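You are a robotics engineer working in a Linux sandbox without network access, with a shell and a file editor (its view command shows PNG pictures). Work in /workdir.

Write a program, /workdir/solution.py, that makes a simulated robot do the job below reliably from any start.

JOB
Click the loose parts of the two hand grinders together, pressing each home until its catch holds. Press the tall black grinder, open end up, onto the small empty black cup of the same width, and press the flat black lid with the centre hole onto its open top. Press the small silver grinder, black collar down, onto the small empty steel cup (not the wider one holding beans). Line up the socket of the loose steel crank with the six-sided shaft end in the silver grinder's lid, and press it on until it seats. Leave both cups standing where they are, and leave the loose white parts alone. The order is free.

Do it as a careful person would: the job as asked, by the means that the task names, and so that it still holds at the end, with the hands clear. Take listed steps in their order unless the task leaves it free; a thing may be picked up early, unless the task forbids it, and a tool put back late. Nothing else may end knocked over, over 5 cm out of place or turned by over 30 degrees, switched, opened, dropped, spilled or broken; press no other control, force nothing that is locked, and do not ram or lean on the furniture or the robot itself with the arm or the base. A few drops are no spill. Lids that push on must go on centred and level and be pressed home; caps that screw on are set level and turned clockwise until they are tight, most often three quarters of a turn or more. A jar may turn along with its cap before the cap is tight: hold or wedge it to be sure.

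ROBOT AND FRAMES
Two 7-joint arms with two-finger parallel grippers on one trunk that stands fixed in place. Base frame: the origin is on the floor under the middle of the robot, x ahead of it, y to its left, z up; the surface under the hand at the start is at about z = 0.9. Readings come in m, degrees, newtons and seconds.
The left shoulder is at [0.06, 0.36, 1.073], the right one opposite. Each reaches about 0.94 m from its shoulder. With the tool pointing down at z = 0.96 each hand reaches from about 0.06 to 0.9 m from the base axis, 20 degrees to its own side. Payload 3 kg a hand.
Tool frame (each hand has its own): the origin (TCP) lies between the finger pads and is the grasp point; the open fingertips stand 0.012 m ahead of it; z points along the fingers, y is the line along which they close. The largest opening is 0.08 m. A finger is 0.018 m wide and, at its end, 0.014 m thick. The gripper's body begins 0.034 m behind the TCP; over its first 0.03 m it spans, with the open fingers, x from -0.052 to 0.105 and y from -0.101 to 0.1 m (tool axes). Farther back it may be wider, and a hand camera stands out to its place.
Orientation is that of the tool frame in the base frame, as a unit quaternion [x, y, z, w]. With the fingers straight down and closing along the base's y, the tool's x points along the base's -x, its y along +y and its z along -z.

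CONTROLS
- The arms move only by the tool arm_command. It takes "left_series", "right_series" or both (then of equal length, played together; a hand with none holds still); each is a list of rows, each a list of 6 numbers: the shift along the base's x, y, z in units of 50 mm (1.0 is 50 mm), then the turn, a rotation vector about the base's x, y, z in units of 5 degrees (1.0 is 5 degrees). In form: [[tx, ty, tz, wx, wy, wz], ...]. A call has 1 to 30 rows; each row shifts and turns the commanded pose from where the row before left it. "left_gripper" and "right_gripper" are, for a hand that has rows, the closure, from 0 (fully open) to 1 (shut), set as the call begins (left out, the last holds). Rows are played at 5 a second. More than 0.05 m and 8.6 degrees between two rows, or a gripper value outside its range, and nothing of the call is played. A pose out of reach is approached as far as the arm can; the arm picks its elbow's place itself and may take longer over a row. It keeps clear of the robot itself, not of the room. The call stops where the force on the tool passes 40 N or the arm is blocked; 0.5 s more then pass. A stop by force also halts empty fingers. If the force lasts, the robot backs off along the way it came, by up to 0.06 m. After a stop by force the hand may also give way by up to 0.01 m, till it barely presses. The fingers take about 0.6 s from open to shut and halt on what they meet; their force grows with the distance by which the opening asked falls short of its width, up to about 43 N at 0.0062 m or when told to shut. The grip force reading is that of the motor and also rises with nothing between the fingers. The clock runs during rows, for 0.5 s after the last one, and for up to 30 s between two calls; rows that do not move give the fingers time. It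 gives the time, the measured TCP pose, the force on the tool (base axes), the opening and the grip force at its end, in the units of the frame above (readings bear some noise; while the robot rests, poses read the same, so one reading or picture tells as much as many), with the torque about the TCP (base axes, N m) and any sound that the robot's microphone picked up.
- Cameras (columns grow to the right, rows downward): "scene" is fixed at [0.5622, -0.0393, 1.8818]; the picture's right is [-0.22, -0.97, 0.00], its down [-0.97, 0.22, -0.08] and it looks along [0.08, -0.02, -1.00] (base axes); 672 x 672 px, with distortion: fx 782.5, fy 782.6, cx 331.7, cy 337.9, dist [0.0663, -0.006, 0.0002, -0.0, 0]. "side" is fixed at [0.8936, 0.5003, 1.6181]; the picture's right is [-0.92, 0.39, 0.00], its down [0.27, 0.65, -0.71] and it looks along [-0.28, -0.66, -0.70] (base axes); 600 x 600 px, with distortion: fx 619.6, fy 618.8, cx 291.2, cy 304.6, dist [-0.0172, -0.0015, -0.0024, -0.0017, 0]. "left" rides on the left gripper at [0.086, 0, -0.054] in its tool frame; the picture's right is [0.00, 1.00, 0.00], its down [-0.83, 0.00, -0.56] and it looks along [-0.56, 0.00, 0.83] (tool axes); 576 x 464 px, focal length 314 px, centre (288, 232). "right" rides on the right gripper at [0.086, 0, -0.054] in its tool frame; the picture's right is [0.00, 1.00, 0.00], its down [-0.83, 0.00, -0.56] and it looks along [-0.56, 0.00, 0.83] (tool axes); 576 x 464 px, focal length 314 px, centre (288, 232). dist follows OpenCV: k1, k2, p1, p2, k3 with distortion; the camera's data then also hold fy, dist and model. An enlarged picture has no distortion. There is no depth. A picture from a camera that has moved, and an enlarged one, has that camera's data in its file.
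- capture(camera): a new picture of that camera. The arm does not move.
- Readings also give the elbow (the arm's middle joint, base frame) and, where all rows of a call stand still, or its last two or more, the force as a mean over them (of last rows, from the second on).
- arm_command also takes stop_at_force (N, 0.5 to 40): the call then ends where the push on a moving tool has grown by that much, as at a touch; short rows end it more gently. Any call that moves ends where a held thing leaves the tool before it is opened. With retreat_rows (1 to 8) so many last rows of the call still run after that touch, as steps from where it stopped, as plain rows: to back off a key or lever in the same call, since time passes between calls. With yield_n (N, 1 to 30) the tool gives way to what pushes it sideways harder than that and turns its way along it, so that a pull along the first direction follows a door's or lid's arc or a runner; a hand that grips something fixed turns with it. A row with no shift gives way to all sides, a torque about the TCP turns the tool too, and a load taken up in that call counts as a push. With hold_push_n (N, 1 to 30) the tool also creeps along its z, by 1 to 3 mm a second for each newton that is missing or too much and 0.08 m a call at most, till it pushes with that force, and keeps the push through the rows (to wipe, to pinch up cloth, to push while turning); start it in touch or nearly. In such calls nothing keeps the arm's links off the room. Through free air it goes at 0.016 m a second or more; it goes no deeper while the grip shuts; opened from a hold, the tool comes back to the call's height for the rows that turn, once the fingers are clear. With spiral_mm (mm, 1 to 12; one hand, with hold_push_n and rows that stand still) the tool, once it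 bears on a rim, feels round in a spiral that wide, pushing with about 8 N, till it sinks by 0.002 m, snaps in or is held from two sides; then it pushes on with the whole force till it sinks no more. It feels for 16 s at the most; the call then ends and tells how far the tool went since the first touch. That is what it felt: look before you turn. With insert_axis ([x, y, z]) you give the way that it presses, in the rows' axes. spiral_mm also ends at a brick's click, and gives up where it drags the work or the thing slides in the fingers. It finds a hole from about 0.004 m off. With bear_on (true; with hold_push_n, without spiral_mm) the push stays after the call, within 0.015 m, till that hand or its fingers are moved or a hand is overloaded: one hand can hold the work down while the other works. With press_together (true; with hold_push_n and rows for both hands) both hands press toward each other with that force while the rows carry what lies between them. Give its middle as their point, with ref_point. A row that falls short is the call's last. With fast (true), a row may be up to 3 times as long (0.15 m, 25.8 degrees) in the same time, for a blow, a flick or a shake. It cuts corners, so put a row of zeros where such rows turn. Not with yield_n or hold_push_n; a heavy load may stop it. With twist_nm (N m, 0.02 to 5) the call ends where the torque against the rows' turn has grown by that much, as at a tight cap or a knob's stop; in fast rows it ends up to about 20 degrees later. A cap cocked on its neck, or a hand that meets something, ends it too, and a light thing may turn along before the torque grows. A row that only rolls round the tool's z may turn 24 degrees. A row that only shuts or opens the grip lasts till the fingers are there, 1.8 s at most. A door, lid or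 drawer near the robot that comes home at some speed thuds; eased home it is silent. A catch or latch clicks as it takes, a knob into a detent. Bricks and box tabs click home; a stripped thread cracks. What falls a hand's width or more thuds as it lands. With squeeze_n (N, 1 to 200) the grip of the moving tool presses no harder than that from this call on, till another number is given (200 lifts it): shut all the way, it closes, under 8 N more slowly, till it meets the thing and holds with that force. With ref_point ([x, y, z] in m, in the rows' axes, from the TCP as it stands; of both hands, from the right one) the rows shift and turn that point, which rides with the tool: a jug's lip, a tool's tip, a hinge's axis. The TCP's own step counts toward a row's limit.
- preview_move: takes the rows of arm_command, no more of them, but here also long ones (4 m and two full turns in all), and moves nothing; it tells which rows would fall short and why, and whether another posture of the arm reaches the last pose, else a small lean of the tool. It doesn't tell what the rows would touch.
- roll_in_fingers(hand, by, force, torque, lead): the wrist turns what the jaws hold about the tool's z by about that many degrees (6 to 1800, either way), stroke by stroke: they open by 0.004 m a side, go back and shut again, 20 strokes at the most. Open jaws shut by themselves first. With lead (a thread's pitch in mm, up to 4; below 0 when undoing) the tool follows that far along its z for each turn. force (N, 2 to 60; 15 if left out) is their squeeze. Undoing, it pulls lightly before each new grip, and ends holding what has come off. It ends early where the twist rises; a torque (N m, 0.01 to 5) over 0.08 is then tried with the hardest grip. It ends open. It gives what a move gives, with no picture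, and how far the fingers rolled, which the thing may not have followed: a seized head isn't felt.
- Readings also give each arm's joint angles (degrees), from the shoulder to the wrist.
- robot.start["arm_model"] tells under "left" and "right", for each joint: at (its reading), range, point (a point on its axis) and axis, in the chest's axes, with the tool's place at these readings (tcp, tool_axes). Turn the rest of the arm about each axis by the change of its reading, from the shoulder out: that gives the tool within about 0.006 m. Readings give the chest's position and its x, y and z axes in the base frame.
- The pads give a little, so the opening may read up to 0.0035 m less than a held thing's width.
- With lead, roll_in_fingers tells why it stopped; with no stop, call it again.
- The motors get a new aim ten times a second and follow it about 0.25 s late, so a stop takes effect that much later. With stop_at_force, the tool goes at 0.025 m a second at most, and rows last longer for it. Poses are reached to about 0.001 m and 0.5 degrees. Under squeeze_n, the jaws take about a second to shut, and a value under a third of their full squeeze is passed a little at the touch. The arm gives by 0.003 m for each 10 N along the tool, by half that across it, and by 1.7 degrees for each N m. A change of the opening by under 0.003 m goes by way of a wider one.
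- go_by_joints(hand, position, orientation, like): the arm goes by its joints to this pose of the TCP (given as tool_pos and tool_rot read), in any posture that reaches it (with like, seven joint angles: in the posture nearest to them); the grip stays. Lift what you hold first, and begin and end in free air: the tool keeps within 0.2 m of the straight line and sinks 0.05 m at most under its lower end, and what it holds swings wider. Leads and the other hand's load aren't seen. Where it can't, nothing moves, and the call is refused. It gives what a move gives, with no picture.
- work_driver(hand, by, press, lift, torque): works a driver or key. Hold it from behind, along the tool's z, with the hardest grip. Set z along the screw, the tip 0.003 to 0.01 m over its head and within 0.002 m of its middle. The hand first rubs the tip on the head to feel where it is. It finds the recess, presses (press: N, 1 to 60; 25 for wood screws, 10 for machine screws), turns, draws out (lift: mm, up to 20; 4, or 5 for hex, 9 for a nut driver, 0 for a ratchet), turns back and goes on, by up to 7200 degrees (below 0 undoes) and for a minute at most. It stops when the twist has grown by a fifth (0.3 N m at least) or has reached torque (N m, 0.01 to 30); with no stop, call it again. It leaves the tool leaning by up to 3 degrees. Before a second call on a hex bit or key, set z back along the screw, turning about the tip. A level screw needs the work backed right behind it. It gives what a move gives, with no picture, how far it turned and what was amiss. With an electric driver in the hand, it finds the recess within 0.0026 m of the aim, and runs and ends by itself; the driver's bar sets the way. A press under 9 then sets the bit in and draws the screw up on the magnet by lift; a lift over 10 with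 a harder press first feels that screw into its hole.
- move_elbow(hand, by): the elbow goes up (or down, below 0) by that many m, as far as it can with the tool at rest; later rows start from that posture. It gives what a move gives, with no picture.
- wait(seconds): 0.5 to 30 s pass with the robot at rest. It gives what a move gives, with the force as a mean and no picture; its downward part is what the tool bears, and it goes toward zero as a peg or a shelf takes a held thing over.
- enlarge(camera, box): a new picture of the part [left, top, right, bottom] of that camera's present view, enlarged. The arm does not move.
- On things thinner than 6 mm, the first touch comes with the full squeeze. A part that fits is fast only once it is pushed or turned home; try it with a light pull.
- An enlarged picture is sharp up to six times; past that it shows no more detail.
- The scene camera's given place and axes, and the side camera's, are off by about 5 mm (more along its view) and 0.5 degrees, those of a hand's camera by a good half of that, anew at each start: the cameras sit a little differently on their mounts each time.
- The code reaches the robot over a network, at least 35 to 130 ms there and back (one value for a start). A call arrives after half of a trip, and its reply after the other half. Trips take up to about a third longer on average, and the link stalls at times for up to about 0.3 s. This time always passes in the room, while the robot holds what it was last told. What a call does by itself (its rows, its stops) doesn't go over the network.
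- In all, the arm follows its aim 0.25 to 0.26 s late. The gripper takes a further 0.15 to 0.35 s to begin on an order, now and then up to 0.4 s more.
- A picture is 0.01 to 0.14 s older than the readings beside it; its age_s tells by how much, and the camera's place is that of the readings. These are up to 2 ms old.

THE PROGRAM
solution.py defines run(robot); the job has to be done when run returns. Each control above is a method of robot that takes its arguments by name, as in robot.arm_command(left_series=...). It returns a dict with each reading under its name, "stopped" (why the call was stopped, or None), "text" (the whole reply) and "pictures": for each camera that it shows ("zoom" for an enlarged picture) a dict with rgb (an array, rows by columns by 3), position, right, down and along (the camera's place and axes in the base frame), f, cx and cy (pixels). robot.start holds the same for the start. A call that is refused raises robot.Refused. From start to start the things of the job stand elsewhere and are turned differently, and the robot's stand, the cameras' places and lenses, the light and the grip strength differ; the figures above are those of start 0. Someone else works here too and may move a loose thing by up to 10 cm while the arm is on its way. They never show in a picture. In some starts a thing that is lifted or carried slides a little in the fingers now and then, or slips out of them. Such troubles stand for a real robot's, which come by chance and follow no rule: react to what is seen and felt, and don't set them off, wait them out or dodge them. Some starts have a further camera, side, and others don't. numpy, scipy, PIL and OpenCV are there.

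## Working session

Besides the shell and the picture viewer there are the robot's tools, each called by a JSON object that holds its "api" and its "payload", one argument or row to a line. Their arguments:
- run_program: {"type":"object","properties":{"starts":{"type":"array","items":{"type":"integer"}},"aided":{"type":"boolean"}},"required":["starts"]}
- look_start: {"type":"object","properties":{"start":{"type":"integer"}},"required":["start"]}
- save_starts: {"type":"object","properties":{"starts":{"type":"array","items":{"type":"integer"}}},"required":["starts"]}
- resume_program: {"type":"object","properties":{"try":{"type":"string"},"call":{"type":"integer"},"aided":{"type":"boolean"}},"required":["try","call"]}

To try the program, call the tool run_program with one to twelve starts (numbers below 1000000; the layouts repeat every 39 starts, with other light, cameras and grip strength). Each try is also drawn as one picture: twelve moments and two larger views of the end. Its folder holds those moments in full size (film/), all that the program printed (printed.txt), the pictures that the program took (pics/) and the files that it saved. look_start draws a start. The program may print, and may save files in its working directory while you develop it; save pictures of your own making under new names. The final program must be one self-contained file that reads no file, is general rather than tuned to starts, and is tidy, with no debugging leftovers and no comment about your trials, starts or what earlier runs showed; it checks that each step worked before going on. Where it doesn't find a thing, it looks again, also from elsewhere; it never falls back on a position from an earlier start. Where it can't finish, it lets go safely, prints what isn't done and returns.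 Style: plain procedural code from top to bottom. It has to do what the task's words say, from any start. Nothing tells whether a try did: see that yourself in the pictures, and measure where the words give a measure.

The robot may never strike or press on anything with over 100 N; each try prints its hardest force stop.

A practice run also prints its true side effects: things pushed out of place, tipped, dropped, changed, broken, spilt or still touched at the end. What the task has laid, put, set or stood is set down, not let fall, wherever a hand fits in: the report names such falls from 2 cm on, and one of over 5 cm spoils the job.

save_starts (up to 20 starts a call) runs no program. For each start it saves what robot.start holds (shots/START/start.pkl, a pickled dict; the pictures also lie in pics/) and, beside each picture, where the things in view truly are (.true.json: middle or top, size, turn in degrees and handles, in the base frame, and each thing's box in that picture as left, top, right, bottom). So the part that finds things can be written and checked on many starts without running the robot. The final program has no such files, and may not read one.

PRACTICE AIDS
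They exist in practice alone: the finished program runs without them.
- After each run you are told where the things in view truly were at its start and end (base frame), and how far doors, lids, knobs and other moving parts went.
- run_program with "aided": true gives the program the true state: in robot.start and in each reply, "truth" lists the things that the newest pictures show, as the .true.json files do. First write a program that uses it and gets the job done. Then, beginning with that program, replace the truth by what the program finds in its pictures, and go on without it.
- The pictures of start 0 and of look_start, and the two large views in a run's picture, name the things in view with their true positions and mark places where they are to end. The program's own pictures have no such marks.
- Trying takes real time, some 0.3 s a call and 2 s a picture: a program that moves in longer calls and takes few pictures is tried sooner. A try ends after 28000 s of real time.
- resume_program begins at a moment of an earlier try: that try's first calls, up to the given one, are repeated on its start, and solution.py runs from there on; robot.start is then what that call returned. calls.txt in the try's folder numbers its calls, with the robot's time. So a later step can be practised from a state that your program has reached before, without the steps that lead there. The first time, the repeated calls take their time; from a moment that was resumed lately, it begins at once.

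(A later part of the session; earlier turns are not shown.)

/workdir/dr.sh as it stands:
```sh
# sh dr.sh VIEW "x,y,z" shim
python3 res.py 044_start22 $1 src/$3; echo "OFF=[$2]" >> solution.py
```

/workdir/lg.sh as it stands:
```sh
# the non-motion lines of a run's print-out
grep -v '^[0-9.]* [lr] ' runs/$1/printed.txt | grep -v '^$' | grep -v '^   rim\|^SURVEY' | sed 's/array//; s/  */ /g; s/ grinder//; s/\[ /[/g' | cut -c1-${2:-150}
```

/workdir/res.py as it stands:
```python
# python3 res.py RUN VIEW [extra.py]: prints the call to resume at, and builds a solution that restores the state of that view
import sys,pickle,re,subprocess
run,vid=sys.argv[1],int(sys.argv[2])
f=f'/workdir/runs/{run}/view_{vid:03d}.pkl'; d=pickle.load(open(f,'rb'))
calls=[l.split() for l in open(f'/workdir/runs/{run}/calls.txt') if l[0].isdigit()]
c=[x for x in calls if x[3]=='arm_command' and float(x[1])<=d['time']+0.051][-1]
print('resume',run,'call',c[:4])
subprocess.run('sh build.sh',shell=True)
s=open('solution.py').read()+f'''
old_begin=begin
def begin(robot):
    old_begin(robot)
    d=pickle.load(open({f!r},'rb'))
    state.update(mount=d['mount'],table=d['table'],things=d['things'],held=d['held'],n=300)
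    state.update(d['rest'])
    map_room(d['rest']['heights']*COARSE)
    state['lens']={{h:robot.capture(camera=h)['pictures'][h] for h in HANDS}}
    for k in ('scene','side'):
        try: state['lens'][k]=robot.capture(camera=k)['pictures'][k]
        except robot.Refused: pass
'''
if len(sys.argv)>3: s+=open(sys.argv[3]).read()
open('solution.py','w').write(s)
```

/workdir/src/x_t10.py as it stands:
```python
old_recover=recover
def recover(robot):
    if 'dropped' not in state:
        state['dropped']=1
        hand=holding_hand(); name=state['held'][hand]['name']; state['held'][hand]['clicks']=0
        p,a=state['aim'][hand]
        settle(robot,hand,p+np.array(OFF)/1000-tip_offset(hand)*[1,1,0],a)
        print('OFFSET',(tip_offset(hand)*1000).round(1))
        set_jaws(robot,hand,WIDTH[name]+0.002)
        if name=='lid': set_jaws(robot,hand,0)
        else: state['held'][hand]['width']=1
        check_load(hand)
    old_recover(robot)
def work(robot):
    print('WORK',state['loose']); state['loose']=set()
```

```bash
cd /workdir; r=$(ls runs | tail -1); sh lg.sh $r 130 | head -30; grep -o "heard.*" runs/$r/printed.txt; sh dr.sh 42 "0,0,0" x_t10.py
```

```text
OFFSET [0.1 0.7 22.3]
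setback: the silver slipped out of the fingers
ERR the silver slipped out of the fingers
PERCH silver [14.9 5.8 21.7] [0.24 -0.11 0.97] 0.1
WORK {'crank', 'silver'}
END set() 1 0 
heard: thud']
resume 044_start22 call ['115', '283.4', 's', 'arm_command']
```

{"api": "resume_program", "payload": {
  "try": "044_start22",
  "call": 115
}}

```text
start 22: the program ran to its end; ended at 382 s after 65 calls; force stops 0; side effects: none; picture: runs/051_start22/film.png
truly, at the start (base frame, m): tall grinder catch cup middle [0.681, 0.084, 0.926], turned -141.0 degrees; tall coffee grinder middle [0.71, 0.01, 0.973], turned 90.0 degrees; small grinder catch cup middle [0.836, -0.028, 0.926], turned 9.0 degrees; small grinder hex drive middle [0.69, -0.25, 0.998], turned 90.0 degrees; small grinder lid middle [0.69, -0.25, 1.0], turned 90.0 degrees; small coffee grinder middle [0.69, -0.25, 0.961], turned 90.0 degrees; tall grinder shaft middle [0.71, 0.01, 0.957], turned to -0.0 degrees (shut 0.0, open 360.0); plunger middle [0.599, 0.455, 1.023], turned 110.0 degrees; small grinder crank handle middle [0.56, -0.131, 0.902], turned 90.0 degrees; tall grinder lid middle [0.67, 0.28, 0.906], turned 90.0 degrees; tall grinder ring burr middle [0.71, 0.01, 0.918], turned 90.0 degrees; glass succulent planter middle [0.59, -0.56, 0.942], turned 90.0 degrees; tall grinder cone burr middle [0.71, 0.01, 0.918], turned 90.0 degrees; small grinder crank knob middle [0.56, -0.08, 0.923], turned to -0.0 degrees (shut 0.0, open 360.0); coffee press middle [0.59, 0.48, 0.986], turned 110.0 degrees; small grinder click washer middle [0.825, -0.142, 0.902], turned 105.0 degrees
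truly, at the end (base frame, m): tall grinder catch cup middle [0.681, 0.084, 0.926], turned -141.0 degrees; tall coffee grinder middle [0.681, 0.084, 1.002], turned 90.0 degrees; small grinder catch cup middle [0.836, -0.028, 0.926], turned 9.0 degrees; small grinder hex drive middle [0.69, -0.25, 0.998], turned 90.0 degrees; plunger middle [0.599, 0.455, 1.023], turned 110.0 degrees; coffee press middle [0.59, 0.48, 0.986], turned 110.0 degrees; small grinder lid middle [0.69, -0.25, 1.0], turned 90.0 degrees; glass succulent planter middle [0.59, -0.56, 0.942], turned 90.0 degrees; small coffee grinder middle [0.69, -0.25, 0.961], turned 90.0 degrees; small grinder crank handle middle [0.56, -0.131, 0.902], turned 90.0 degrees
truly, parts that move: tall grinder shaft turns from 0 (shut) to 360 (open) degrees: -0 at the start, -0 to -0 on the way, -0 at the end; small grinder crank knob turns from 0 (shut) to 360 (open) degrees: -0 at the start, -0 to -0 on the way, -0 at the end
```

```bash
cd /workdir; r=$(ls runs | tail -1); sh lg.sh $r 130 | head -30; grep -o "heard.*" runs/$r/printed.txt
```

```text
OFFSET [0.6 0.5 34. ]
setback: the lid slipped out of the fingers
ERR the lid slipped out of the fingers
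PERCH lid [-0.2 0.3 0.1] [-0. 0. 1.] 0.73
 again lid 303 [-0. 0.25 0. ] 0.0 0.71 0.53
 grip lid 304 tip [-0.22 0.24 -0.01] turn [-0. -0.3 -0.1] 0.53 0.34 []
 found black [0.682 0.084 1.052] 0.45 0.09
 top black [680.81 83.94 1052.35 23.56] 0.045
 grip lid 310 tip [0.59 0.05 -0.32] turn [0.1 -0.7 0.1] 0.62 0.57 []
 again black 311 [0.39 0.21 0. ] 0.0 0.56 0.22
FEEL lid [-0. -0. 0.] [0.6 -1. 3.7]
FEEL lid [-0. -0. 0.] [-0.6 -0.1 0.1]
PRESS 8 [680.7 84. 1065.9] 1
LEFT lid [-0.1 0. -1. ]
PRESS 12 [681.7 83.5 1072.5] 1
HOME lid [0.9 -0.5 -0.6] True
the lid has clicked onto the black
DONE lid
WORK {'crank', 'silver'}
END set() 1 1 
heard: snap']
```

```bash
cd /workdir; grep '^[0-9.]* [lr] ' runs/050_start22/printed.txt | sed 's/ T .* g / g /; s/ e \[.* E [0-9. -]*//' | cut -c1-150 | sed -n 1,14p
```

```text
386.0 r 0.8358 -0.0296 1.0349 [ 24.2   0.1 -35.3] F -0.1 -0.3 -1.2 g 0.0466
387.3 r 0.8354 -0.0283 1.0353 [ 24.2   0.1 -35.3] F 0.3 -0.1 -1.6 g 0.0466
388.7 r 0.8355 -0.0285 1.0362 [ 24.2   0.1 -35.3] F -0.2 0.5 -1.3 g 0.0466
390.1 r 0.8359 -0.0281 1.036 [ 24.2   0.1 -35.3] F 0.1 0.2 -1.5 g 0.0466
391.4 r 0.836 -0.0281 1.035 [ 24.2   0.1 -35.3] F -0.7 0.3 -1.0 g 0.0466
392.8 r 0.8368 -0.0276 1.0348 [ 24.2   0.1 -35.3] F -0.4 -0.2 -1.2 g 0.0466
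394.1 r 0.8368 -0.0271 1.0348 [ 24.2   0.1 -35.3] F -0.5 -0.5 -0.4 g 0.0466
395.5 r 0.8365 -0.0272 1.0354 [ 24.2   0.1 -35.3] F -0.5 0.0 -1.2 g 0.0466
397.4 r 0.8366 -0.0271 1.0356 [ 24.1   0.1 -35.4] F -0.5 -0.1 -0.2 g 0.0491{'squeeze_n': 200, 'right_gripper': 0.39125}  ['heard: thud']
404.2 r 0.8028 -0.0414 1.1294 [196.9  -0.3  27.5] F 0.7 0.3 -1.0 g 0.0491
405.6 r 0.8025 -0.0423 1.1297 [203.1  -0.   29.9] F -0.2 -0.6 -0.9 g 0.0491
412.3 r 0.7884 -0.0486 1.1736 [ 23.    0.1 -30.2] F -0.4 0.0 1.4 g 0.0491
413.3 r 0.7884 -0.0486 1.1734 [ 23.1   0.1 -30.2] F 0.6 0.3 0.5 g 0.0491
418.8 r 0.3806 -0.3595 1.2476 [-0.2 -0.1  0.2] F -0.1 -0.4 -0.3 g 0.0491
```

```bash
cd /workdir && cat build.sh final.sh && sh final.sh && wc -l solution.py && cat solution.py | sed -n 1,420p
```

```text
cd /workdir/src; cat a_base.py b_see.py c_find.py d_work.py e_run.py dbg.py > ../solution.py; python3 -m pyflakes ../solution.py 2>/dev/null; python3 -c "import ast;ast.parse(open('../solution.py').read())"
cat src/a_base.py src/b_see.py src/c_find.py src/d_work.py src/e_run.py | grep -v '#DBG$' > solution.py
1771 solution.py
"""Click the loose parts of two hand grinders together.

Each joint is made the same way: find the things, measure the seat and the part
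with a hand camera, choose a grip that is in reach and clear of the neighbours,
carry the part over, check how it sits in the fingers, feel it in, press it home.
Lengths are in metres and angles in degrees, in the base frame unless noted.
"""
import cv2
import numpy as np
from scipy import ndimage
from scipy.optimize import least_squares
from scipy.spatial import ConvexHull
from scipy.spatial.transform import Rotation

# ---------------------------------------------------------------- the robot

HANDS = ("left", "right")
SHOULDER = {"left": np.array([0.06, 0.36, 1.073]), "right": np.array([0.06, -0.36, 1.073])}
WRIST_SIGN = {"left": -1, "right": 1}   # the two wrists turn farthest in opposite senses
WRIST_RANGE = (-100, 195)               # usable heading of the tool against the arm's own
ARM_LENGTH = 0.708                      # shoulder to wrist, a little short of stretched
UPPER_ARM = 0.3266
FOREARM = 0.3928
ELBOW_KINK = 12.1                       # how much steeper the forearm is than the line from elbow to wrist
PARKED = [0, -42, 0, 130, 0, 92, 0]     # joint angles with the elbow up and the hand drawn back
UP = np.array([0.0, 0.0, 1.0])
POINT_DOWN = np.diag([-1.0, 1.0, -1.0])
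CAMERA_PLACE = np.array([0.0861, 0.0, -0.0545])
CAMERA_AXES = np.array([[0, -0.828, -0.5607], [1, 0, 0], [0, -0.5607, 0.828]])
FINGERTIP = 0.012                       # how far the fingertips stand ahead of the TCP
FINGER_WIDTH = 0.018
PALM = 0.031                            # how far behind the TCP a held thing may reach

# Balls (x, y, z, radius) in the tool frame that cover the hand, its camera and the wrist.
HAND_BALLS = np.array(
    [[0, y, z, 0.022] for y in np.linspace(-0.084, 0.084, 9) for z in (-0.052, -0.075, -0.095)]
    + [[-0.038, 0, z, 0.022] for z in (-0.055, -0.072)]
    + [[0.094, 0, -0.066, 0.021], [0.07, 0, -0.078, 0.01], [0.05, 0, -0.086, 0.01]]
    + [[0, y, -0.13, 0.03] for y in (-0.07, 0.07)]
    + [[0, 0, z, 0.05] for z in (-0.135, -0.17, -0.21)])

# ---------------------------------------------------------------- the things

RADIUS = 0.0235                         # of both grinders, their cups and the lid
SHAFT_CORNER = 0.003                    # from the middle of the six-sided shaft end to a corner
SHAFT_DEPTH = 0.002                     # of the shaft end under the silver grinder's top

# A round thing's origin is the middle of its top, the crank's the top of its socket.
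HEIGHT = {"black cup": 0.052, "steel cup": 0.052, "black grinder": 0.1225, "silver grinder": 0.1058,
          "lid": 0.013, "crank": 0.0152}
SEAT = {"black grinder": "black cup", "silver grinder": "steel cup", "lid": "black grinder", "crank": "silver grinder"}
RISE = {"black grinder": 0.0996, "silver grinder": 0.0837, "lid": 0.0095, "crank": 0.004}    # over the seat, at home
TIP = {"black grinder": 0.115, "silver grinder": 0.0985, "lid": 0.013, "crank": 0.0145}      # depth of the leading edge
WIDTH = {"black grinder": 0.0467, "silver grinder": 0.0467, "lid": 0.0457, "crank": 0.0126}  # as the shut jaws read it
HANGING = {"lid": 0.048, "crank": 0.123}   # the fingers' height over the table when it hangs clear from them

# How bright each top is against the wood.
SHADE = {"black cup": (0, 0.3), "steel cup": (0.3, 1), "lid": (0.3, 1), "silver grinder": (0.75, 9),
         "black grinder": (0, 0.75)}

# The circles that show on each thing's top (radii) and round each part's wall (radius, depth).
TOP_RINGS = {"black cup": (0.0235, 0.0224), "steel cup": (0.0235, 0.0224), "black grinder": (0.0235, 0.0209),
             "silver grinder": (0.0233, 0.0082, 0.0058), "lid": (0.023, 0.0082, 0.0057)}
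SIDE_RINGS = {"black grinder": ((RADIUS, 0.0107), (RADIUS, 0.0131), (RADIUS, 0.0992), (0.0218, 0.1148)),
              "silver grinder": ((RADIUS, 0.0073), (RADIUS, 0.0179), (RADIUS, 0.0203), (RADIUS, 0.0832),
                                 (0.0218, 0.0974)),
              "lid": ((RADIUS, 0.0066),)}
UNDER_RINGS = ((RADIUS, 0.0074), (0.0057, 0.0074), (0.0202, 0.013), (0.0183, 0.013))   # on an upturned lid

# The crank's x points to the knob and its z along the socket.
CRANK_PITCH = 11.4                      # it lies with its knob end down by so much
CAP_RADIUS = 0.00435
SOCKET_RADIUS = 0.00495
SOCKET_END = 0.014                      # where the socket's wall ends, short of its bevel
CRANK_SIDE = np.array([[-6.8, 3.5, -0.35], [-5.65, 5.45, -0.35], [0, 6.7, -0.35], [27, 5.95, -0.35],
                       [33, 5.8, 0.85], [52, 6, 7.2], [76, 7.25, 7.2]]) / 1000
CRANK_RIDGES = np.array([[-6.75, 3.5, -2.3], [83, 5, 10.5], [83, 5, 43.5]]) / 1000   # ends of edges across it
KNOB = np.array([0.095, 0, 0.027])      # the middle of the knob, which spins
KNOB_SIZE = np.array([0.028, 0.019, 0.035])
CRANK_BALLS = np.array([[0, 0, -0.007, 0.008], [0.015, 0, -0.001, 0.007], [0.03, 0, -0.001, 0.007],
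                        [0.045, 0, 0.005, 0.007], [0.06, 0, 0.006, 0.007], [0.075, 0, 0.006, 0.008],
                        [0.095, 0, 0.018, 0.017], [0.095, 0, 0.031, 0.017]])

AREA = ([0.4, -0.72], [1.1, 0.72])      # the part of the table that is searched and mapped
# Where the left hand looks at the table from: x, y, heading and lean. The right one mirrors it.
LOOKOUTS = ((0.5, 0.36, -10, -10), (0.56, 0.1, 0, -10), (0.76, 0.1, 180, -22), (0.76, 0.36, -170, -22))
# Lines of sight of a hand camera: length, angle from the tool's z towards the fingers, and angle to the side.
SIGHTS = ((0.15, 44, 0), (0.17, 34, 0), (0.2, 20, 0), (0.24, 36, 0))
LOADED_SIGHTS = ((0.17, 34, 0), (0.2, 20, 0), (0.22, 12, 0), (0.21, 25, -26), (0.21, 25, 26))
SHORT = "out of reach"                  # how a reply tells that a row fell short
TALLEST = 0.26                          # the hands start higher over the table than this
PATIENCE = 20                           # how many setbacks are borne before giving up
FINE = 0.002                            # cell of the maps in which things are sought
COARSE = 0.006                          # cell of the map of everything else on the table

# What the program has learned so far: the last reply, the cameras' true mounts, the
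# table's height, where things stand and what each hand carries.
state = {}


# ---------------------------------------------------------------- geometry

def turn(axes, angles):
    return Rotation.from_euler(axes, angles, degrees=True).as_matrix()


def angle_between(axes, other):
    return np.degrees(Rotation.from_matrix(axes @ other.T).magnitude())


def whim():
    """A small random cost that grows with the setbacks, so that what has failed is not just done again."""
    return min(state["setbacks"], 4) * state["random"].uniform()


def attitude(heading, lean):
    """Tool axes with level jaws; a positive lean points the fingers away from the camera."""
    return turn("ZY", [heading, -lean]) @ POINT_DOWN


def bearing(hand, place):
    return np.degrees(np.arctan2(place[1] - SHOULDER[hand][1], place[0] - SHOULDER[hand][0]))


def tool_angles(hand, place, axes):
    """Heading, roll and pitch of the tool, the heading unwrapped the way the wrist can turn."""
    angles = Rotation.from_matrix(axes @ POINT_DOWN).as_euler("ZXY", degrees=True)
    ahead, sign = bearing(hand, place), WRIST_SIGN[hand]
    angles[0] = ahead + sign * ((sign * (angles[0] - ahead) + 135) % 360 - 135)
    return angles


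def wrist_place(hand, place, axes):
    flange = place - 0.207 * axes[:, 2]
    out = flange - SHOULDER[hand]
    out = out - (out @ axes[:, 2]) * axes[:, 2]
    return flange - 0.088 * out / np.linalg.norm(out)


def stretch(hand, place, axes):
    return np.linalg.norm(wrist_place(hand, place, axes) - SHOULDER[hand])


def wrist_bend(hand, place, axes):
    """How far the tool points under or beside the forearm's line; the wrist must not bend back past straight."""
    wrist = wrist_place(hand, place, axes) - SHOULDER[hand]
    length, ahead = np.linalg.norm(wrist), wrist * [1, 1, 0] / np.linalg.norm(wrist[:2])
    pitch = (np.arccos((length ** 2 + FOREARM ** 2 - UPPER_ARM ** 2) / (2 * length * FOREARM))
             - np.arcsin(wrist[2] / length) + np.radians(ELBOW_KINK))
    return 0.5 * abs(axes[:, 2] @ np.cross(UP, ahead)) - axes[:, 2] @ (np.sin(pitch) * ahead + np.cos(pitch) * UP)


def in_reach(hand, place, axes):
    for other, spot, other_axes in state["unreached"]:
        if other == hand and np.linalg.norm(spot - place) < 0.06 and np.trace(axes.T @ other_axes) > 2.88:
            return False
    twist = WRIST_SIGN[hand] * (tool_angles(hand, place, axes)[0] - bearing(hand, place))
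    return (WRIST_RANGE[0] <= twist <= WRIST_RANGE[1] and 0.25 < stretch(hand, place, axes) < ARM_LENGTH
            and wrist_bend(hand, place, axes) > 0.12)


def circle(centre, radius, count=120):
    angle = np.arange(count) * 2 * np.pi / count
    return np.asarray(centre) + radius * np.stack([np.cos(angle), np.sin(angle), 0 * angle], -1)


def placed(balls, place, axes):
    return np.c_[place + balls[:, :3] @ axes.T, balls[:, 3]]


# ---------------------------------------------------------------- keeping clear

def balls_of(name):
    """Balls (x, y, z, radius) in a thing's own frame that cover it."""
    if name == "crank":
        return CRANK_BALLS
    if name == "lid":
        return np.c_[circle(-0.006 * UP, 0.015, 8), np.full(8, 0.009)]
    return np.array([[0, 0, -depth, 0.025] for depth in np.linspace(0.015, HEIGHT[name] - 0.02, 6)])


def is_fallen(name):
    return state["things"][name]["axes"][2, 2] < 0.5


def middle_of(name):
    return (balls_of(name)[:, :3].min(0) + balls_of(name)[:, :3].max(0)) / 2


def from_edge(places):
    """How far inside the table's outline the places are."""
    return -(places[..., :2] @ state["outline"][:, :2].T + state["outline"][:, 2]).max(-1)


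def obstacles(without=()):
    """The things of the job as upright columns (x, y, radius, top)."""
    columns = [np.zeros((0, 4))]
    for name, thing in state["things"].items():
        if name in without:
            continue
        if name == "crank" or is_fallen(name):
            balls = placed(balls_of(name), thing["place"], thing["axes"])
            columns.append(np.c_[balls[:, :2], balls[:, 3], balls[:, 2] + balls[:, 3]])
        else:
            columns.append([[*thing["place"][:2], RADIUS, thing["place"][2] + 0.007]])
    return np.vstack(columns)


def gaps_to(columns, balls):
    """Each ball's distance from the columns and from everything else that stands on the table."""
    cells = ((balls[:, :3] - [*AREA[0], state["table"]]) / COARSE).T[::-1]
    others = ndimage.map_coordinates(state["room"], cells, order=1, mode="nearest")
    aside = np.linalg.norm(balls[:, None, :2] - columns[:, :2], axis=2) - columns[:, 2]
    above = balls[:, None, 2] - columns[:, 3]
    things = np.hypot(np.maximum(aside, 0), np.maximum(above, 0)).min(1, initial=1)
    return np.minimum(things, others) - balls[:, 3]


def clearance(hand, place, axes, columns, opening=0.08, load=None):
    """Least distance of the hand, the forearm and the load (balls, tool frame) from the things."""
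    fingers = np.array([[0, side * (opening / 2 + out), z, 0.011]
                        for side in (-1, 1) for out, z in ((0.006, 0.004), (0.012, -0.01), (0.019, -0.025))])
    wrist = wrist_place(hand, place, axes)
    back = SHOULDER[hand] + 0.25 * UP - wrist
    bulge = 0.075 * WRIST_SIGN[hand] * np.cross(place - 0.207 * axes[:, 2] - wrist, axes[:, 2]) / 0.088
    forearm = [[*(wrist + aside + back * along / np.linalg.norm(back)), 0.07]
               for along in (0, 0.07, 0.14, 0.21) for aside in (0, bulge)]
    body = np.vstack([placed(HAND_BALLS, place, axes), forearm])
    loose = placed(fingers if load is None else np.vstack([fingers, load]), place, axes)
    over_table = (body[:, 2] - body[:, 3]).min() - state["table"]
    return min(over_table, gaps_to(columns, np.vstack([body, loose])).min())


# ---------------------------------------------------------------- moving

def tool_pose(hand):
    reply = state["reply"]
    return np.array(reply[hand + "_tool_pos"]), Rotation.from_quat(reply[hand + "_tool_rot"]).as_matrix()


def opening_of(hand):
    return state["reply"][hand + "_finger_gap"]


def listen(reply):
    state["clicks"] += "snap" in reply["text"] or "click" in reply["text"]


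def play(robot, hand, rows, **options):
    """Play rows of [shift, turn] and keep track of the pose commanded; return why they were stopped, if so."""
    rows = np.array(rows, float)
    for part in np.split(rows, range(30, len(rows), 30)):
        reply = robot.arm_command(**{hand + "_series": (part / [0.05, 0.05, 0.05, 5, 5, 5]).tolist()}, **options)
        state["reply"], stopped = reply, reply["stopped"] or (SHORT if SHORT in reply["text"] else None)
        listen(reply)
        place, axes = state["aim"][hand]
        for row in part:
            place, axes = place + row[:3], Rotation.from_rotvec(row[3:], degrees=True).as_matrix() @ axes
        state["aim"][hand] = place, axes
        if stopped or "hold_push_n" in options:
            touched = not stopped or "changed by" in stopped
            state["aim"][hand] = tool_pose(hand)[0], axes if touched else tool_pose(hand)[1]
        if stopped:
            return stopped
    return None


def poses_along(hand, corners, step, twist):
    """Poses along straight lines through the corner poses, the first corner left out."""
    poses = []
    for (place, axes), (next_place, next_axes) in zip(corners, corners[1:]):
        angles, next_angles = tool_angles(hand, place, axes), tool_angles(hand, next_place, next_axes)
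        count = int(max(np.linalg.norm(next_place - place) / step, np.linalg.norm(next_angles - angles) / twist)) + 1
        for share in np.arange(1, count + 1) / count:
            poses.append((place + share * (next_place - place),
                          turn("ZXY", angles + share * (next_angles - angles)) @ POINT_DOWN))
    return poses


def move(robot, hand, corners, step=0.035):
    """Move along straight lines through the corner poses; the last row is short, so that it ends true."""
    last, rows = state["aim"][hand], []
    for pose in poses_along(hand, [last] + corners, step, 7.5):
        rows.append(np.r_[pose[0] - last[0], Rotation.from_matrix(pose[1] @ last[1].T).as_rotvec(degrees=True)])
        last = pose
    stopped = play(robot, hand, rows[:-1] + [0.85 * rows[-1], 0.15 * rows[-1], np.zeros(6)])
    place, axes = state["aim"][hand]
    state["aim"][hand] = place + 0.4 * (tool_pose(hand)[0] - place), axes
    return stopped


def lift(robot, hand, height):
    place, axes = state["aim"][hand]
    move(robot, hand, [(place + height * UP, axes)], step=0.01)


def lower(robot, hand, way, force, step=0.002):
    """Go straight down till the push has grown by the force; say whether it has."""
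    count = int(way / step) + 1
    return bool(play(robot, hand, [[0, 0, -way / count, 0, 0, 0]] * count, stop_at_force=force))


def creep(robot, hand, way):
    """Sink with a light push till the tool bears on something; say whether it does within the way."""
    top = tool_pose(hand)[0][2]
    while tool_pose(hand)[0][2] > top - way:
        height = tool_pose(hand)[0][2]
        play(robot, hand, [np.zeros(6)] * 6, hold_push_n=3, insert_axis=[0, 0, -1])
        check_load(hand)
        if height - tool_pose(hand)[0][2] < 0.004:
            return True
    return False


def settle(robot, hand, place, axes, point=np.zeros(3)):
    """Go to the pose, again and again, till a point of the tool truly stands over its place."""
    move(robot, hand, [(place, axes)], step=0.01)
    for _ in range(7):
        now, now_axes = tool_pose(hand)
        aim = place + (axes - now_axes) @ point
        if np.linalg.norm((now - aim)[:2]) < 0.0004 and abs(now[2] - aim[2]) < 0.0015:
            return
        move(robot, hand, [(aim + 0.003 * UP, axes), (aim, axes)], step=0.01)


def set_jaws(robot, hand, opening, squeeze=200):
    closure = float(np.clip(1 - opening / 0.08, 0, 1))
    play(robot, hand, [np.zeros(6)] * 4, squeeze_n=squeeze, **{hand + "_gripper": closure})


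def within_reach(hand, place, axes):
    """The place, drawn towards the shoulder as far as the arm's length asks."""
    inward = (SHOULDER[hand] - place) * [1, 1, 0]
    for _ in range(40):
        if stretch(hand, place, axes) < ARM_LENGTH:
            break
        place = place + 0.005 * inward / np.linalg.norm(inward)
    return place


def route(hand, place, axes):
    """Corner poses of the lowest way to the pose: straight up, across in free air and straight down."""
    held = state["held"][hand]
    columns, load = obstacles(), held["balls"] if held else None
    start, goal, ways = state["aim"][hand], (place, axes), []
    for height in [0, *(state["table"] + np.arange(0.1, 0.41, 0.03))]:
        up, down = ((np.r_[end[0][:2], max(end[0][2], height)], end[1]) for end in (start, goal))
        legs = [[(within_reach(hand, *pose), pose[1]) for pose in poses_along(hand, leg, 0.02, 7)]
                for leg in ([start, up], [up, down], [down, goal])]
        across = legs[0][-1:] + legs[1]
        room = min(clearance(hand, *pose, columns, opening_of(hand), load) for pose in across)
        if held:
            room = min(room, *((placed(load, *pose) @ [0, 0, 1, -1]).min() - state["table"] for pose in across))
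        ways.append((room, sum(legs, [])))
        if room > 0.025:
            break
    return thinned(hand, start, max(ways, key=lambda way: way[0])[1])


def thinned(hand, start, poses):
    """Drop the poses that lie on the straight line between their neighbours."""
    points = np.array([np.r_[place, tool_angles(hand, place, axes) * 0.003] for place, axes in [start] + poses])
    bends = np.linalg.norm(np.diff(points, 2, axis=0), axis=1) > 0.0005
    return [pose for pose, bend in zip(poses, bends) if bend] + poses[-1:]


def travel(robot, hand, place, axes, exact=True):
    """Go to a pose over the things on the table; raises if the hand does not get there, and remembers that."""
    for _ in range(2):
        stopped = move(robot, hand, route(hand, place, axes), step=0.02 if state["held"][hand] else 0.035)
        check_load(hand)
        if stopped not in (None, SHORT):
            raise RuntimeError(f"the {hand} hand was stopped on its way: {stopped}")
        now, now_axes = tool_pose(hand)
        if np.linalg.norm(now - place) < 0.005 and angle_between(now_axes, axes) < 2:
            return
        state["aim"][hand] = now, now_axes
    state["unreached"].append((hand, place, axes))
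    if exact:
        raise RuntimeError(f"the {hand} hand did not reach its place")


def skim(robot, hand, place):
    """Carry the load low towards the place as far as the way is free; say whether it has gone anywhere."""
    (start, axes), columns, free = state["aim"][hand], obstacles(), []
    for pose in poses_along(hand, [(start, axes), (np.r_[place[:2], start[2]], axes)], 0.01, 7):
        room = clearance(hand, *pose, columns, opening_of(hand), state["held"][hand]["balls"])
        if room < 0.03 or not in_reach(hand, *pose):
            break
        free.append(pose)
    if len(free) > 2:
        move(robot, hand, free[-1:], step=0.015)
        check_load(hand)
    return len(free) > 2


def check_load(hand):
    held = state["held"][hand]
    if held and opening_of(hand) < held["width"] - 0.006:
        state["held"][hand], seat = None, state["things"].get(SEAT[held["name"]])
        if held["name"] != "crank" and seat and np.linalg.norm((tool_pose(hand)[0] - seat["place"])[:2]) < 0.07:
            state["lost over seat"] = hand, held["name"], held["clicks"]
        raise RuntimeError(f"the {held['name']} slipped out of the fingers")


def rise(robot, hand):
    """Go straight up over everything that may stand on the table; a wrist that is at its end is eased first."""
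    height = state["table"] + TALLEST
    for _ in range(6):
        place, axes = state["aim"][hand] = tool_pose(hand)
        if place[2] >= height:
            return
        line = poses_along(hand, [(place, axes), (np.r_[place[:2], height + 0.03], axes)], 0.02, 7)
        if move(robot, hand, [(within_reach(hand, *pose), axes) for pose in line]) == SHORT:
            place, axes = tool_pose(hand)
            eased = turn("ZXY", tool_angles(hand, place, axes) * [1, 0.5, 0.5]) @ POINT_DOWN
            move(robot, hand, [(place + 0.005 * UP, eased)])


def park(robot, hand):
```

```bash
cd /workdir && sed -n 420,800p solution.py
```

```text
def park(robot, hand):
    """Bring the empty hand back to where it hides nothing and is out of the other one's way, its elbow up."""
    place, axes = np.array([0.38, SHOULDER[hand][1], state["table"] + 0.35]), attitude(0, 0)
    if np.linalg.norm(tool_pose(hand)[0] - place) > 0.01:
        travel(robot, hand, place, axes, exact=False)
    if np.linalg.norm(tool_pose(hand)[0] - place) < 0.02 and abs(state["reply"][hand + "_joint angles"][2]) < 70:
        return
    rise(robot, hand)
    if tool_pose(hand)[0][2] < state["table"] + TALLEST:
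        raise RuntimeError(f"the {hand} hand cannot rise")
    state["reply"] = robot.go_by_joints(hand=hand, position=place.tolist(), like=PARKED,
                                        orientation=Rotation.from_matrix(axes).as_quat().tolist())
    state["aim"][hand], state["unreached"] = tool_pose(hand), []


# ---------------------------------------------------------------- pictures

def mounted(view, mount):
    """Place and axes of the camera of a view; a hand camera's follow from the tool and its mount."""
    if view["hand"] is None:
        return view["position"], np.array([view["right"], view["down"], view["along"]]).T
    place, axes = view["tool"]
    tilt = Rotation.from_rotvec(mount[3:]).as_matrix()
    return place + axes @ (CAMERA_PLACE + mount[:3]), axes @ tilt @ CAMERA_AXES


def camera_of(view):
    return mounted(view, state["mount"].get(view["hand"]))


def project(view, points):
    """Pixels (column, row) at which the points show; those behind the camera land far outside."""
    place, axes = camera_of(view)
    local = (np.asarray(points) - place) @ axes
    flat = local[..., :2] / np.maximum(local[..., 2:], 1e-4)
    if view.get("dist") is not None:
        square = np.minimum((flat ** 2).sum(-1, keepdims=True), 1)
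        flat = flat * (1 + view["dist"][0] * square + view["dist"][1] * square ** 2)
    return flat * [view["f"], view.get("fy", view["f"])] + [view["cx"] - 0.5, view["cy"] - 0.5]


def onto_plane(view, pixels, height, camera=None):
    """Where the sight lines through the pixels of a hand camera meet a level plane."""
    place, axes = camera or camera_of(view)
    flat = (pixels - [view["cx"] - 0.5, view["cy"] - 0.5]) / view["f"]
    rays = np.c_[flat, np.ones(len(flat))] @ axes.T
    return place + rays * (height - place[2]) / rays[:, 2:]


def as_view(reply, picture, hand):
    listen(reply)
    view = dict(picture, hand=hand, tool=tool_pose(hand) if hand else None)
    return with_maps(view)


def with_maps(view):
    """Add brightness, greyness (high on steel, below zero on wood) and woodiness to a view."""
    red, green, blue = cv2.split(cv2.GaussianBlur(view["rgb"].astype(np.float32), (0, 0), 0.8))
    view["light"] = (red + green + blue) / 3
    view["grey"] = blue - 0.55 * red
    view["wood"] = (red - blue) / (red + 25)
    view["edges"] = edge_field(view["rgb"])
    return view


def capture(robot, camera):
    reply = robot.capture(camera=camera)
    return as_view(reply, reply["pictures"][camera], camera if camera in HANDS else None)


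def close_up(robot, hand, points, margin):
    """An enlarged picture from the hand's camera that takes in the points and a margin round them."""
    points = (np.reshape(points, (-1, 1, 3)) + margin * np.vstack([np.eye(3), -np.eye(3)])).reshape(-1, 3)
    plain = dict(state["lens"][hand], hand=hand, tool=tool_pose(hand))
    size = np.array(plain["rgb"].shape[1::-1], float)
    pixels = np.clip(project(plain, points), 0, size)
    half = size / 2 * np.clip((np.ptp(pixels, axis=0) / size).max(), 1 / 6, 0.95)
    middle = np.clip((pixels.min(0) + pixels.max(0)) / 2, half, size - half)
    reply = robot.enlarge(camera=hand, box=[float(edge) for edge in np.r_[middle - half, middle + half]])
    return as_view(reply, reply["pictures"]["zoom"], hand)


def close_up_of(robot, hand, outline, place, axes, margin):
    """An enlarged picture of a thing that is thought to have that pose."""
    eye = (camera_of({"hand": hand, "tool": tool_pose(hand)})[0] - place) @ axes
    return close_up(robot, hand, place + outline(eye)[:, 0] @ axes.T, margin)


def sample(image, pixels):
    """The image's values at the pixels, NaN outside of it."""
    return ndimage.map_coordinates(image, [pixels[..., 1], pixels[..., 0]], order=1, cval=np.nan)


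def edges_across(view, image, points, outward, span):
    """Per point, the pixel within span along outward where the image falls most, and that fall."""
    start = project(view, points)
    way = project(view, points + 0.0005 * outward) - start
    scale = np.linalg.norm(way, axis=1, keepdims=True) / 0.0005
    reach = np.clip(span * scale, 2.5, 100)
    steps = np.arange(-reach.max() - 3, reach.max() + 3, 0.25)
    lines = start[:, None] + steps[:, None] * (way / scale / 0.0005)[:, None]
    fall = -4 * np.nan_to_num(ndimage.gaussian_filter1d(sample(image, lines), 3, axis=1, order=1))
    fall[np.abs(steps) > reach] = 0
    best = fall.argmax(1)
    return lines[np.arange(len(best)), best], fall.max(1)


# ---------------------------------------------------------------- fitting outlines

def edge_field(rgb):
    """Per pixel, twice the angle of the edge there as a vector, of length near 1 on any clear edge."""
    image = cv2.GaussianBlur(np.sqrt(rgb.astype(np.float32) + 10), (0, 0), 0.9)
    field = -((cv2.Sobel(image, cv2.CV_32F, 1, 0) + 1j * cv2.Sobel(image, cv2.CV_32F, 0, 1)) ** 2).sum(2)
    strength = np.abs(field)
    floor = 8 * np.median(strength) + 0.5
    field = field / np.sqrt((strength + floor) * (cv2.dilate(strength, np.ones((5, 5))) + floor))
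    return np.dstack([field.real, field.imag]).astype(np.float32)


def ring_edges(radius, height, count=48, eye=None):
    """Edges (point, direction) round the z axis; with an eye, those on the wall that it faces."""
    outward = circle([0, 0, 0], 1, count)
    edges = np.stack([radius * outward + height * UP, np.cross(UP, outward)], 1)
    return edges if eye is None else edges[outward @ eye > radius + 0.15 * np.linalg.norm(eye[:2])]


def line_edges(corners, step):
    """Edges (point, direction) along straight lines through the corners."""
    edges = []
    for start, end in zip(np.array(corners), np.array(corners[1:])):
        length = np.linalg.norm(end - start)
        count = max(1, round(length / step))
        edges += [[start + (end - start) * (index + 0.5) / count, (end - start) / length] for index in range(count)]
    return np.array(edges)


def wall_edges(radius, low, high, eye, step=0.004):
    """The two straight outlines of a round wall, as the eye sees them."""
    ahead, aside = np.arctan2(eye[1], eye[0]), np.arccos(radius / max(np.linalg.norm(eye[:2]), radius))
    feet = [radius * np.array([np.cos(angle), np.sin(angle), 0]) for angle in (ahead - aside, ahead + aside)]
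    return np.vstack([line_edges([foot + low * UP, foot + high * UP], step) for foot in feet])


def top_edges(name):
    return np.vstack([ring_edges(radius, 0, 40) for radius in TOP_RINGS[name]])


def hexagon_edges(eye):
    """The shaft's end, with a corner on the x axis."""
    return line_edges(circle([0, 0, 0], SHAFT_CORNER, 6)[[0, 1, 2, 3, 4, 5, 0]], 0.0007)


def crank_profile(eye):
    """The crank's edges for an eye beside it."""
    near = np.vstack([CRANK_SIDE[2:], [0.1, 0.0071, 0.0073]]) * [1, np.sign(eye[1]), 1]
    edges = [line_edges(near, 0.004), line_edges(near - 0.0022 * UP, 0.004),
             wall_edges(SOCKET_RADIUS, -SOCKET_END, -0.004, eye, 0.002),
             ring_edges(SOCKET_RADIUS, -SOCKET_END, 18, eye)]
    length, _, height = KNOB_SIZE / 2
    knob = [wall_edges(length, 0.002 - height, height - 0.002, eye - KNOB, 0.003)]
    knob += [line_edges([[x, near[0, 1], end] for x in (0.004 - length, length - 0.004)], 0.003)
             for end in (-height, height)]
    return np.vstack(edges + [np.vstack(knob) + [KNOB, np.zeros(3)]])


def crank_edges(eye):
    if eye[2] < 0.65 * abs(eye[1]) and abs(eye[1]) > 0.5 * abs(eye[0] - 0.05):
        return crank_profile(eye)
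    sides = np.vstack([(CRANK_SIDE * [1, -1, 1])[::-1], CRANK_SIDE])
    edges = [ring_edges(CAP_RADIUS, 0, 40), line_edges(sides[5:-5], 0.001), line_edges(sides[:6], 0.003),
             line_edges(sides[-6:], 0.003)]
    if eye[2] < -1.4 * eye[0]:   # from behind, the socket shows under the head, and from lower still the knob's ends
        edges += [wall_edges(SOCKET_RADIUS, 0.0005 - SOCKET_END, -0.0085, eye, 0.0007),
                  ring_edges(SOCKET_RADIUS, -SOCKET_END, 48, eye)]
        edges += [line_edges([end * [1, -1, 1], end], 0.001) for end in CRANK_RIDGES[:1 + 2 * (eye[2] < -0.3 * eye[0])]]
    edges = np.vstack(edges)
    sight = (edges[:, 0] - eye) / np.linalg.norm(edges[:, 0] - eye, axis=1, keepdims=True)
    return edges[np.abs((sight * edges[:, 1]).sum(1)) < 0.98]


def edges_of(name, eye):
    """The edges that the eye sees of a thing, in the thing's frame."""
    if name == "crank":
        return crank_edges(eye)
    if name == "lid" and eye[2] < 0:
        return np.vstack([ring_edges(radius, -depth) for radius, depth in UNDER_RINGS])
    edges = [ring_edges(radius, -depth, 64, eye) for radius, depth in SIDE_RINGS.get(name, ())]
    if "grinder" in name:
        return np.vstack(edges + [wall_edges(RADIUS, -RISE[name], -0.03, eye), ring_edges(RADIUS, 0, 64, eye)])
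    return np.vstack(edges + [top_edges(name)])


def edge_scores(view, field, edges, places, axes):
    """For each pose, how well the edges lie on edges of the picture, from -1 to 1."""
    points, ways = (edges[:, part] @ axes.transpose(0, 2, 1) for part in (0, 1))
    pixels = project(view, places[:, None] + points)
    way = (project(view, places[:, None] + points + 0.0005 * ways) - pixels) @ [1, 1j]
    way = (way / (np.abs(way) + 1e-9)) ** 2
    seen = cv2.remap(field, np.clip(pixels, -9, 9999).astype(np.float32), None, cv2.INTER_LINEAR)
    return (seen[..., 0] * way.real + seen[..., 1] * way.imag).mean(1)


def fit_outline(views, outline, place, axes, spread, frame=np.eye(3)):
    """The pose at which the outline fits the views best, its score, and the score of the pose given.

    outline(eye) gives a thing's edges in its own frame. The search covers spread: three
    shifts and three turns about the thing's origin, both in the axes of the frame.
    """
    random, spread = np.random.default_rng(0), np.array(spread, float)
    eyes = [(camera_of(view)[0] - place) @ axes for view in views]
    outlines = [outline(eye) for eye in eyes]
    fields = {blur: [cv2.GaussianBlur(view["edges"], (0, 0), 0.3 + blur * view["f"] / np.linalg.norm(eye))
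                     for view, eye in zip(views, eyes)] for blur in (0.0008, 0.0004, 0.0002, 0.0)}

    def poses(trials):
        change = trials * spread
        turns = Rotation.from_rotvec(change[:, 3:] @ frame.T, degrees=True).as_matrix()
        return place + change[:, :3] @ frame.T, turns @ axes

    def worth(trials, blur):
        scores = np.mean([edge_scores(*one, *poses(trials)) for one in zip(views, fields[blur], outlines)], 0)
        return scores * (1 - 0.01 * (trials ** 2).sum(1))

    def refined(trials):
        for blur in np.repeat(list(fields), 5):
            best = trials[np.argsort(-worth(trials, blur))[:20]]
            first, second, third = best[random.integers(0, len(best), (3, 150))]
            noise = random.normal(0, 1, (150, 6)) * (0.002 + 20 * blur) * random.uniform(0, 2, (150, 1))
            trials = np.vstack([best, first + 0.7 * (second - third) + noise * (spread > 0)])
        return best[0]

    found = [np.zeros(6), refined(random.normal(0, 0.05, (200, 6)) * (spread > 0))]
    trials = random.uniform(-1, 1, (5000, 6)) * (spread > 0)
    trials[3000:] *= random.choice([0.07, 1], (2000, 6))
    trials = trials[np.argsort(-worth(trials, max(fields)))]
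    while len(found) < 6 and len(trials):
        near = np.linalg.norm((trials - trials[0]) * spread / np.repeat([0.0025, 6], 3), axis=1) < 1
        found.append(refined(trials[near]))
        trials = trials[~near]
    scores = worth(np.array(found), 0.0)
    places, turns = poses(np.array(found))
    return places[scores.argmax()], turns[scores.argmax()], scores.max(), scores[0]


# ---------------------------------------------------------------- measuring round tops

def trace_rim(view, name, guess, search):
    """Pixels on the outline of the round top that is within search of the guess, or None."""
    place = fit_outline([view], lambda eye: top_edges(name), guess, np.eye(3), [search, search, 0, 0, 0, 0])[0]
    fit = np.r_[place[:2], RADIUS]
    outward = circle([0, 0, 0], 1)
    for span in (0.0018, 0.001, 0.0006):
        pixels, fall = edges_across(view, view["grey"], np.r_[fit[:2], guess[2]] + fit[2] * outward, outward, span)
        flat = onto_plane(view, pixels, guess[2])[:, :2]

        def misses(fit):
            return (np.linalg.norm(flat - fit[:2], axis=1) - fit[2]) * (fall > 1.5)

        fit = least_squares(misses, fit, loss="cauchy", f_scale=0.0001, x_scale=0.001).x
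        if np.abs(fit - [*place[:2], RADIUS]).max() > 0.005:
            return None
    good = (fall > 1.5) & (np.abs(misses(fit)) < 0.0002)
    return pixels[good] if good.mean() > 0.55 and abs(fit[2] - RADIUS) < 0.0018 else None


def rim_misses(traces, rim, mount=None):
    """How far the traced pixels lie off a level circle (x, y, z, radius), as the cameras see it."""
    misses = []
    for view, pixels in traces:
        camera = camera_of(view) if mount is None else mounted(view, mount)
        out = onto_plane(view, pixels, rim[2], camera) - rim[:3]
        sight = (rim[:3] - camera[0]) / np.linalg.norm(rim[:3] - camera[0])
        away = np.linalg.norm(out, axis=1)
        misses.append((away - rim[3]) * np.sqrt(1 - (out @ sight / away) ** 2) / np.sqrt(len(pixels)))
    return np.concatenate(misses)


def viewpoints(hand, spot, size=0):
    """Tool poses, in reach and in free air, from which the camera sees past the fingers to a thing of that size."""
    columns, held, found = obstacles(), state["held"][hand], []
    for distance, angle, aside in LOADED_SIGHTS if held else SIGHTS:
        sight = turn("xy", [aside, -angle])[:, 2]
        if distance * np.radians(56 - angle) < size or (held and hides(held["balls"], sight)):
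            continue
        for axes in [attitude(bearing(hand, spot) + heading, lean)
                     for heading in range(-180, 180, 20) for lean in range(-45, 31, 15)]:
            along = axes @ sight
            place = spot - distance * along - axes @ CAMERA_PLACE
            if -along[2] < 0.6 or not in_reach(hand, place, axes):
                continue
            line = np.c_[spot + 0.01 * UP - np.linspace(0.05 + size, distance, 8)[:, None] * along, np.full(8, 0.024)]
            load = placed(held["balls"], place, axes) if held else np.zeros((0, 4))
            if (clearance(hand, place, axes, columns, load=held and held["balls"]) > 0.02
                    and gaps_to(columns, line).min() > 0 and (load[:, 2] - load[:, 3] > state["table"] + 0.02).all()):
                found.append({"pose": (place, axes), "sight": along, "distance": distance, "angle": angle,
                              "slant": np.degrees(np.arccos(min(1, -along[2]))),
                              "heading": tool_angles(hand, place, axes)[0]})
    return found


def hides(balls, sight):
    """Whether the balls, in the tool frame, cover what the hand's camera sees in that direction."""
    centres = balls[:, :3] - CAMERA_PLACE
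    distances = np.linalg.norm(centres, axis=1)
    return (np.arccos(centres @ sight / distances) < balls[:, 3] / distances + 0.13).any()


def best_viewpoints(hand, spot, heading, size=0):
    """A steep viewpoint, and a second one from another side near the heading the hand will need."""
    found = viewpoints(hand, spot, size)
    if not found:
        raise RuntimeError("no viewpoint is in reach")
    first = min(found, key=lambda one: (one["slant"] + 200 * one["distance"] + 0.05 * abs(one["heading"] - heading)
                                        + 5 * whim()))

    def cost(one):
        apart = np.degrees(np.arccos(np.clip(one["sight"] @ first["sight"], -1, 1)))
        return (3 * max(0, 28 - apart) + 0.5 * one["slant"] + 200 * one["distance"]
                + 0.3 * abs(one["heading"] - heading) + 5 * whim())

    return [first, min(found, key=cost)]


def look_at_rim(robot, hand, name, viewpoint, guess, search):
    travel(robot, hand, *viewpoint["pose"], exact=False)
    view = close_up(robot, hand, circle(guess, RADIUS, 12), search + 0.004)
    pixels = trace_rim(view, name, guess, search)
    if pixels is None:
        return None
    flat = onto_plane(view, pixels, guess[2])
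    fit = least_squares(lambda fit: np.linalg.norm(flat[:, :2] - fit[:2], axis=1) - fit[2],
                        np.r_[guess[:2], RADIUS], x_scale=0.001).x
    guess[:2] = fit[:2]
    return view, pixels


def doubt(name, complaint):
    """Forget a thing's place, so that the next search prefers another; return the error to raise."""
    state["doubts"].append((name, state["things"].pop(name)["place"]))
    return RuntimeError(f"the {name} {complaint}")


def bare_tops():
    """The round things whose tops show."""
    hidden = [SEAT[part] for part in SEAT.keys() - state["loose"] - {"crank"}]
    return [name for name in SHADE if name not in hidden]


def standing_height(name):
    """How high over the table a thing's origin is, be it loose or home on its seat."""
    return standing_height(SEAT[name]) + RISE[name] if name in SEAT.keys() - state["loose"] else HEIGHT[name]


def measure_top(robot, hand, name, heading):
    """Measure the middle of a thing's round top from two sides; raises if it is not there."""
    thing = state["things"][name]
    guess, traces = thing["place"].copy(), []
    for viewpoint in best_viewpoints(hand, guess, heading):
        traces.append(look_at_rim(robot, hand, name, viewpoint, guess, 0.004 if traces else 0.015))
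        if traces[-1] is None:
            raise doubt(name, "is not where it was seen")
    fit = least_squares(lambda rim: rim_misses(traces, rim), np.r_[guess, RADIUS], x_scale=0.001)
    if np.linalg.norm(fit.fun) > 0.0006 or abs(fit.x[3] - RADIUS) > 0.0008 or abs(fit.x[2] - guess[2]) > 0.003:
        raise doubt(name, "does not look as it should")
    state["tables"].append(fit.x[2] - standing_height(name))
    state["table"] = np.median(state["tables"])
    thing["place"] = np.r_[fit.x[:2], state["table"] + standing_height(name)]
    return [view for view, _ in traces]


def measure_shaft(views):
    """Find how the six-sided shaft end in the silver grinder's lid is turned."""
    thing = state["things"]["silver grinder"]
    _, thing["axes"], score, _ = fit_outline(views, hexagon_edges, thing["place"] - SHAFT_DEPTH * UP, np.eye(3),
                                             [0.0005, 0.0005, 0, 0, 0, 31])
    if score < 0.3:
        raise RuntimeError("the shaft end does not show clearly")


def two_views(robot, hand, points, heading):
    """Enlarged pictures of the points and their surroundings from two sides."""
```

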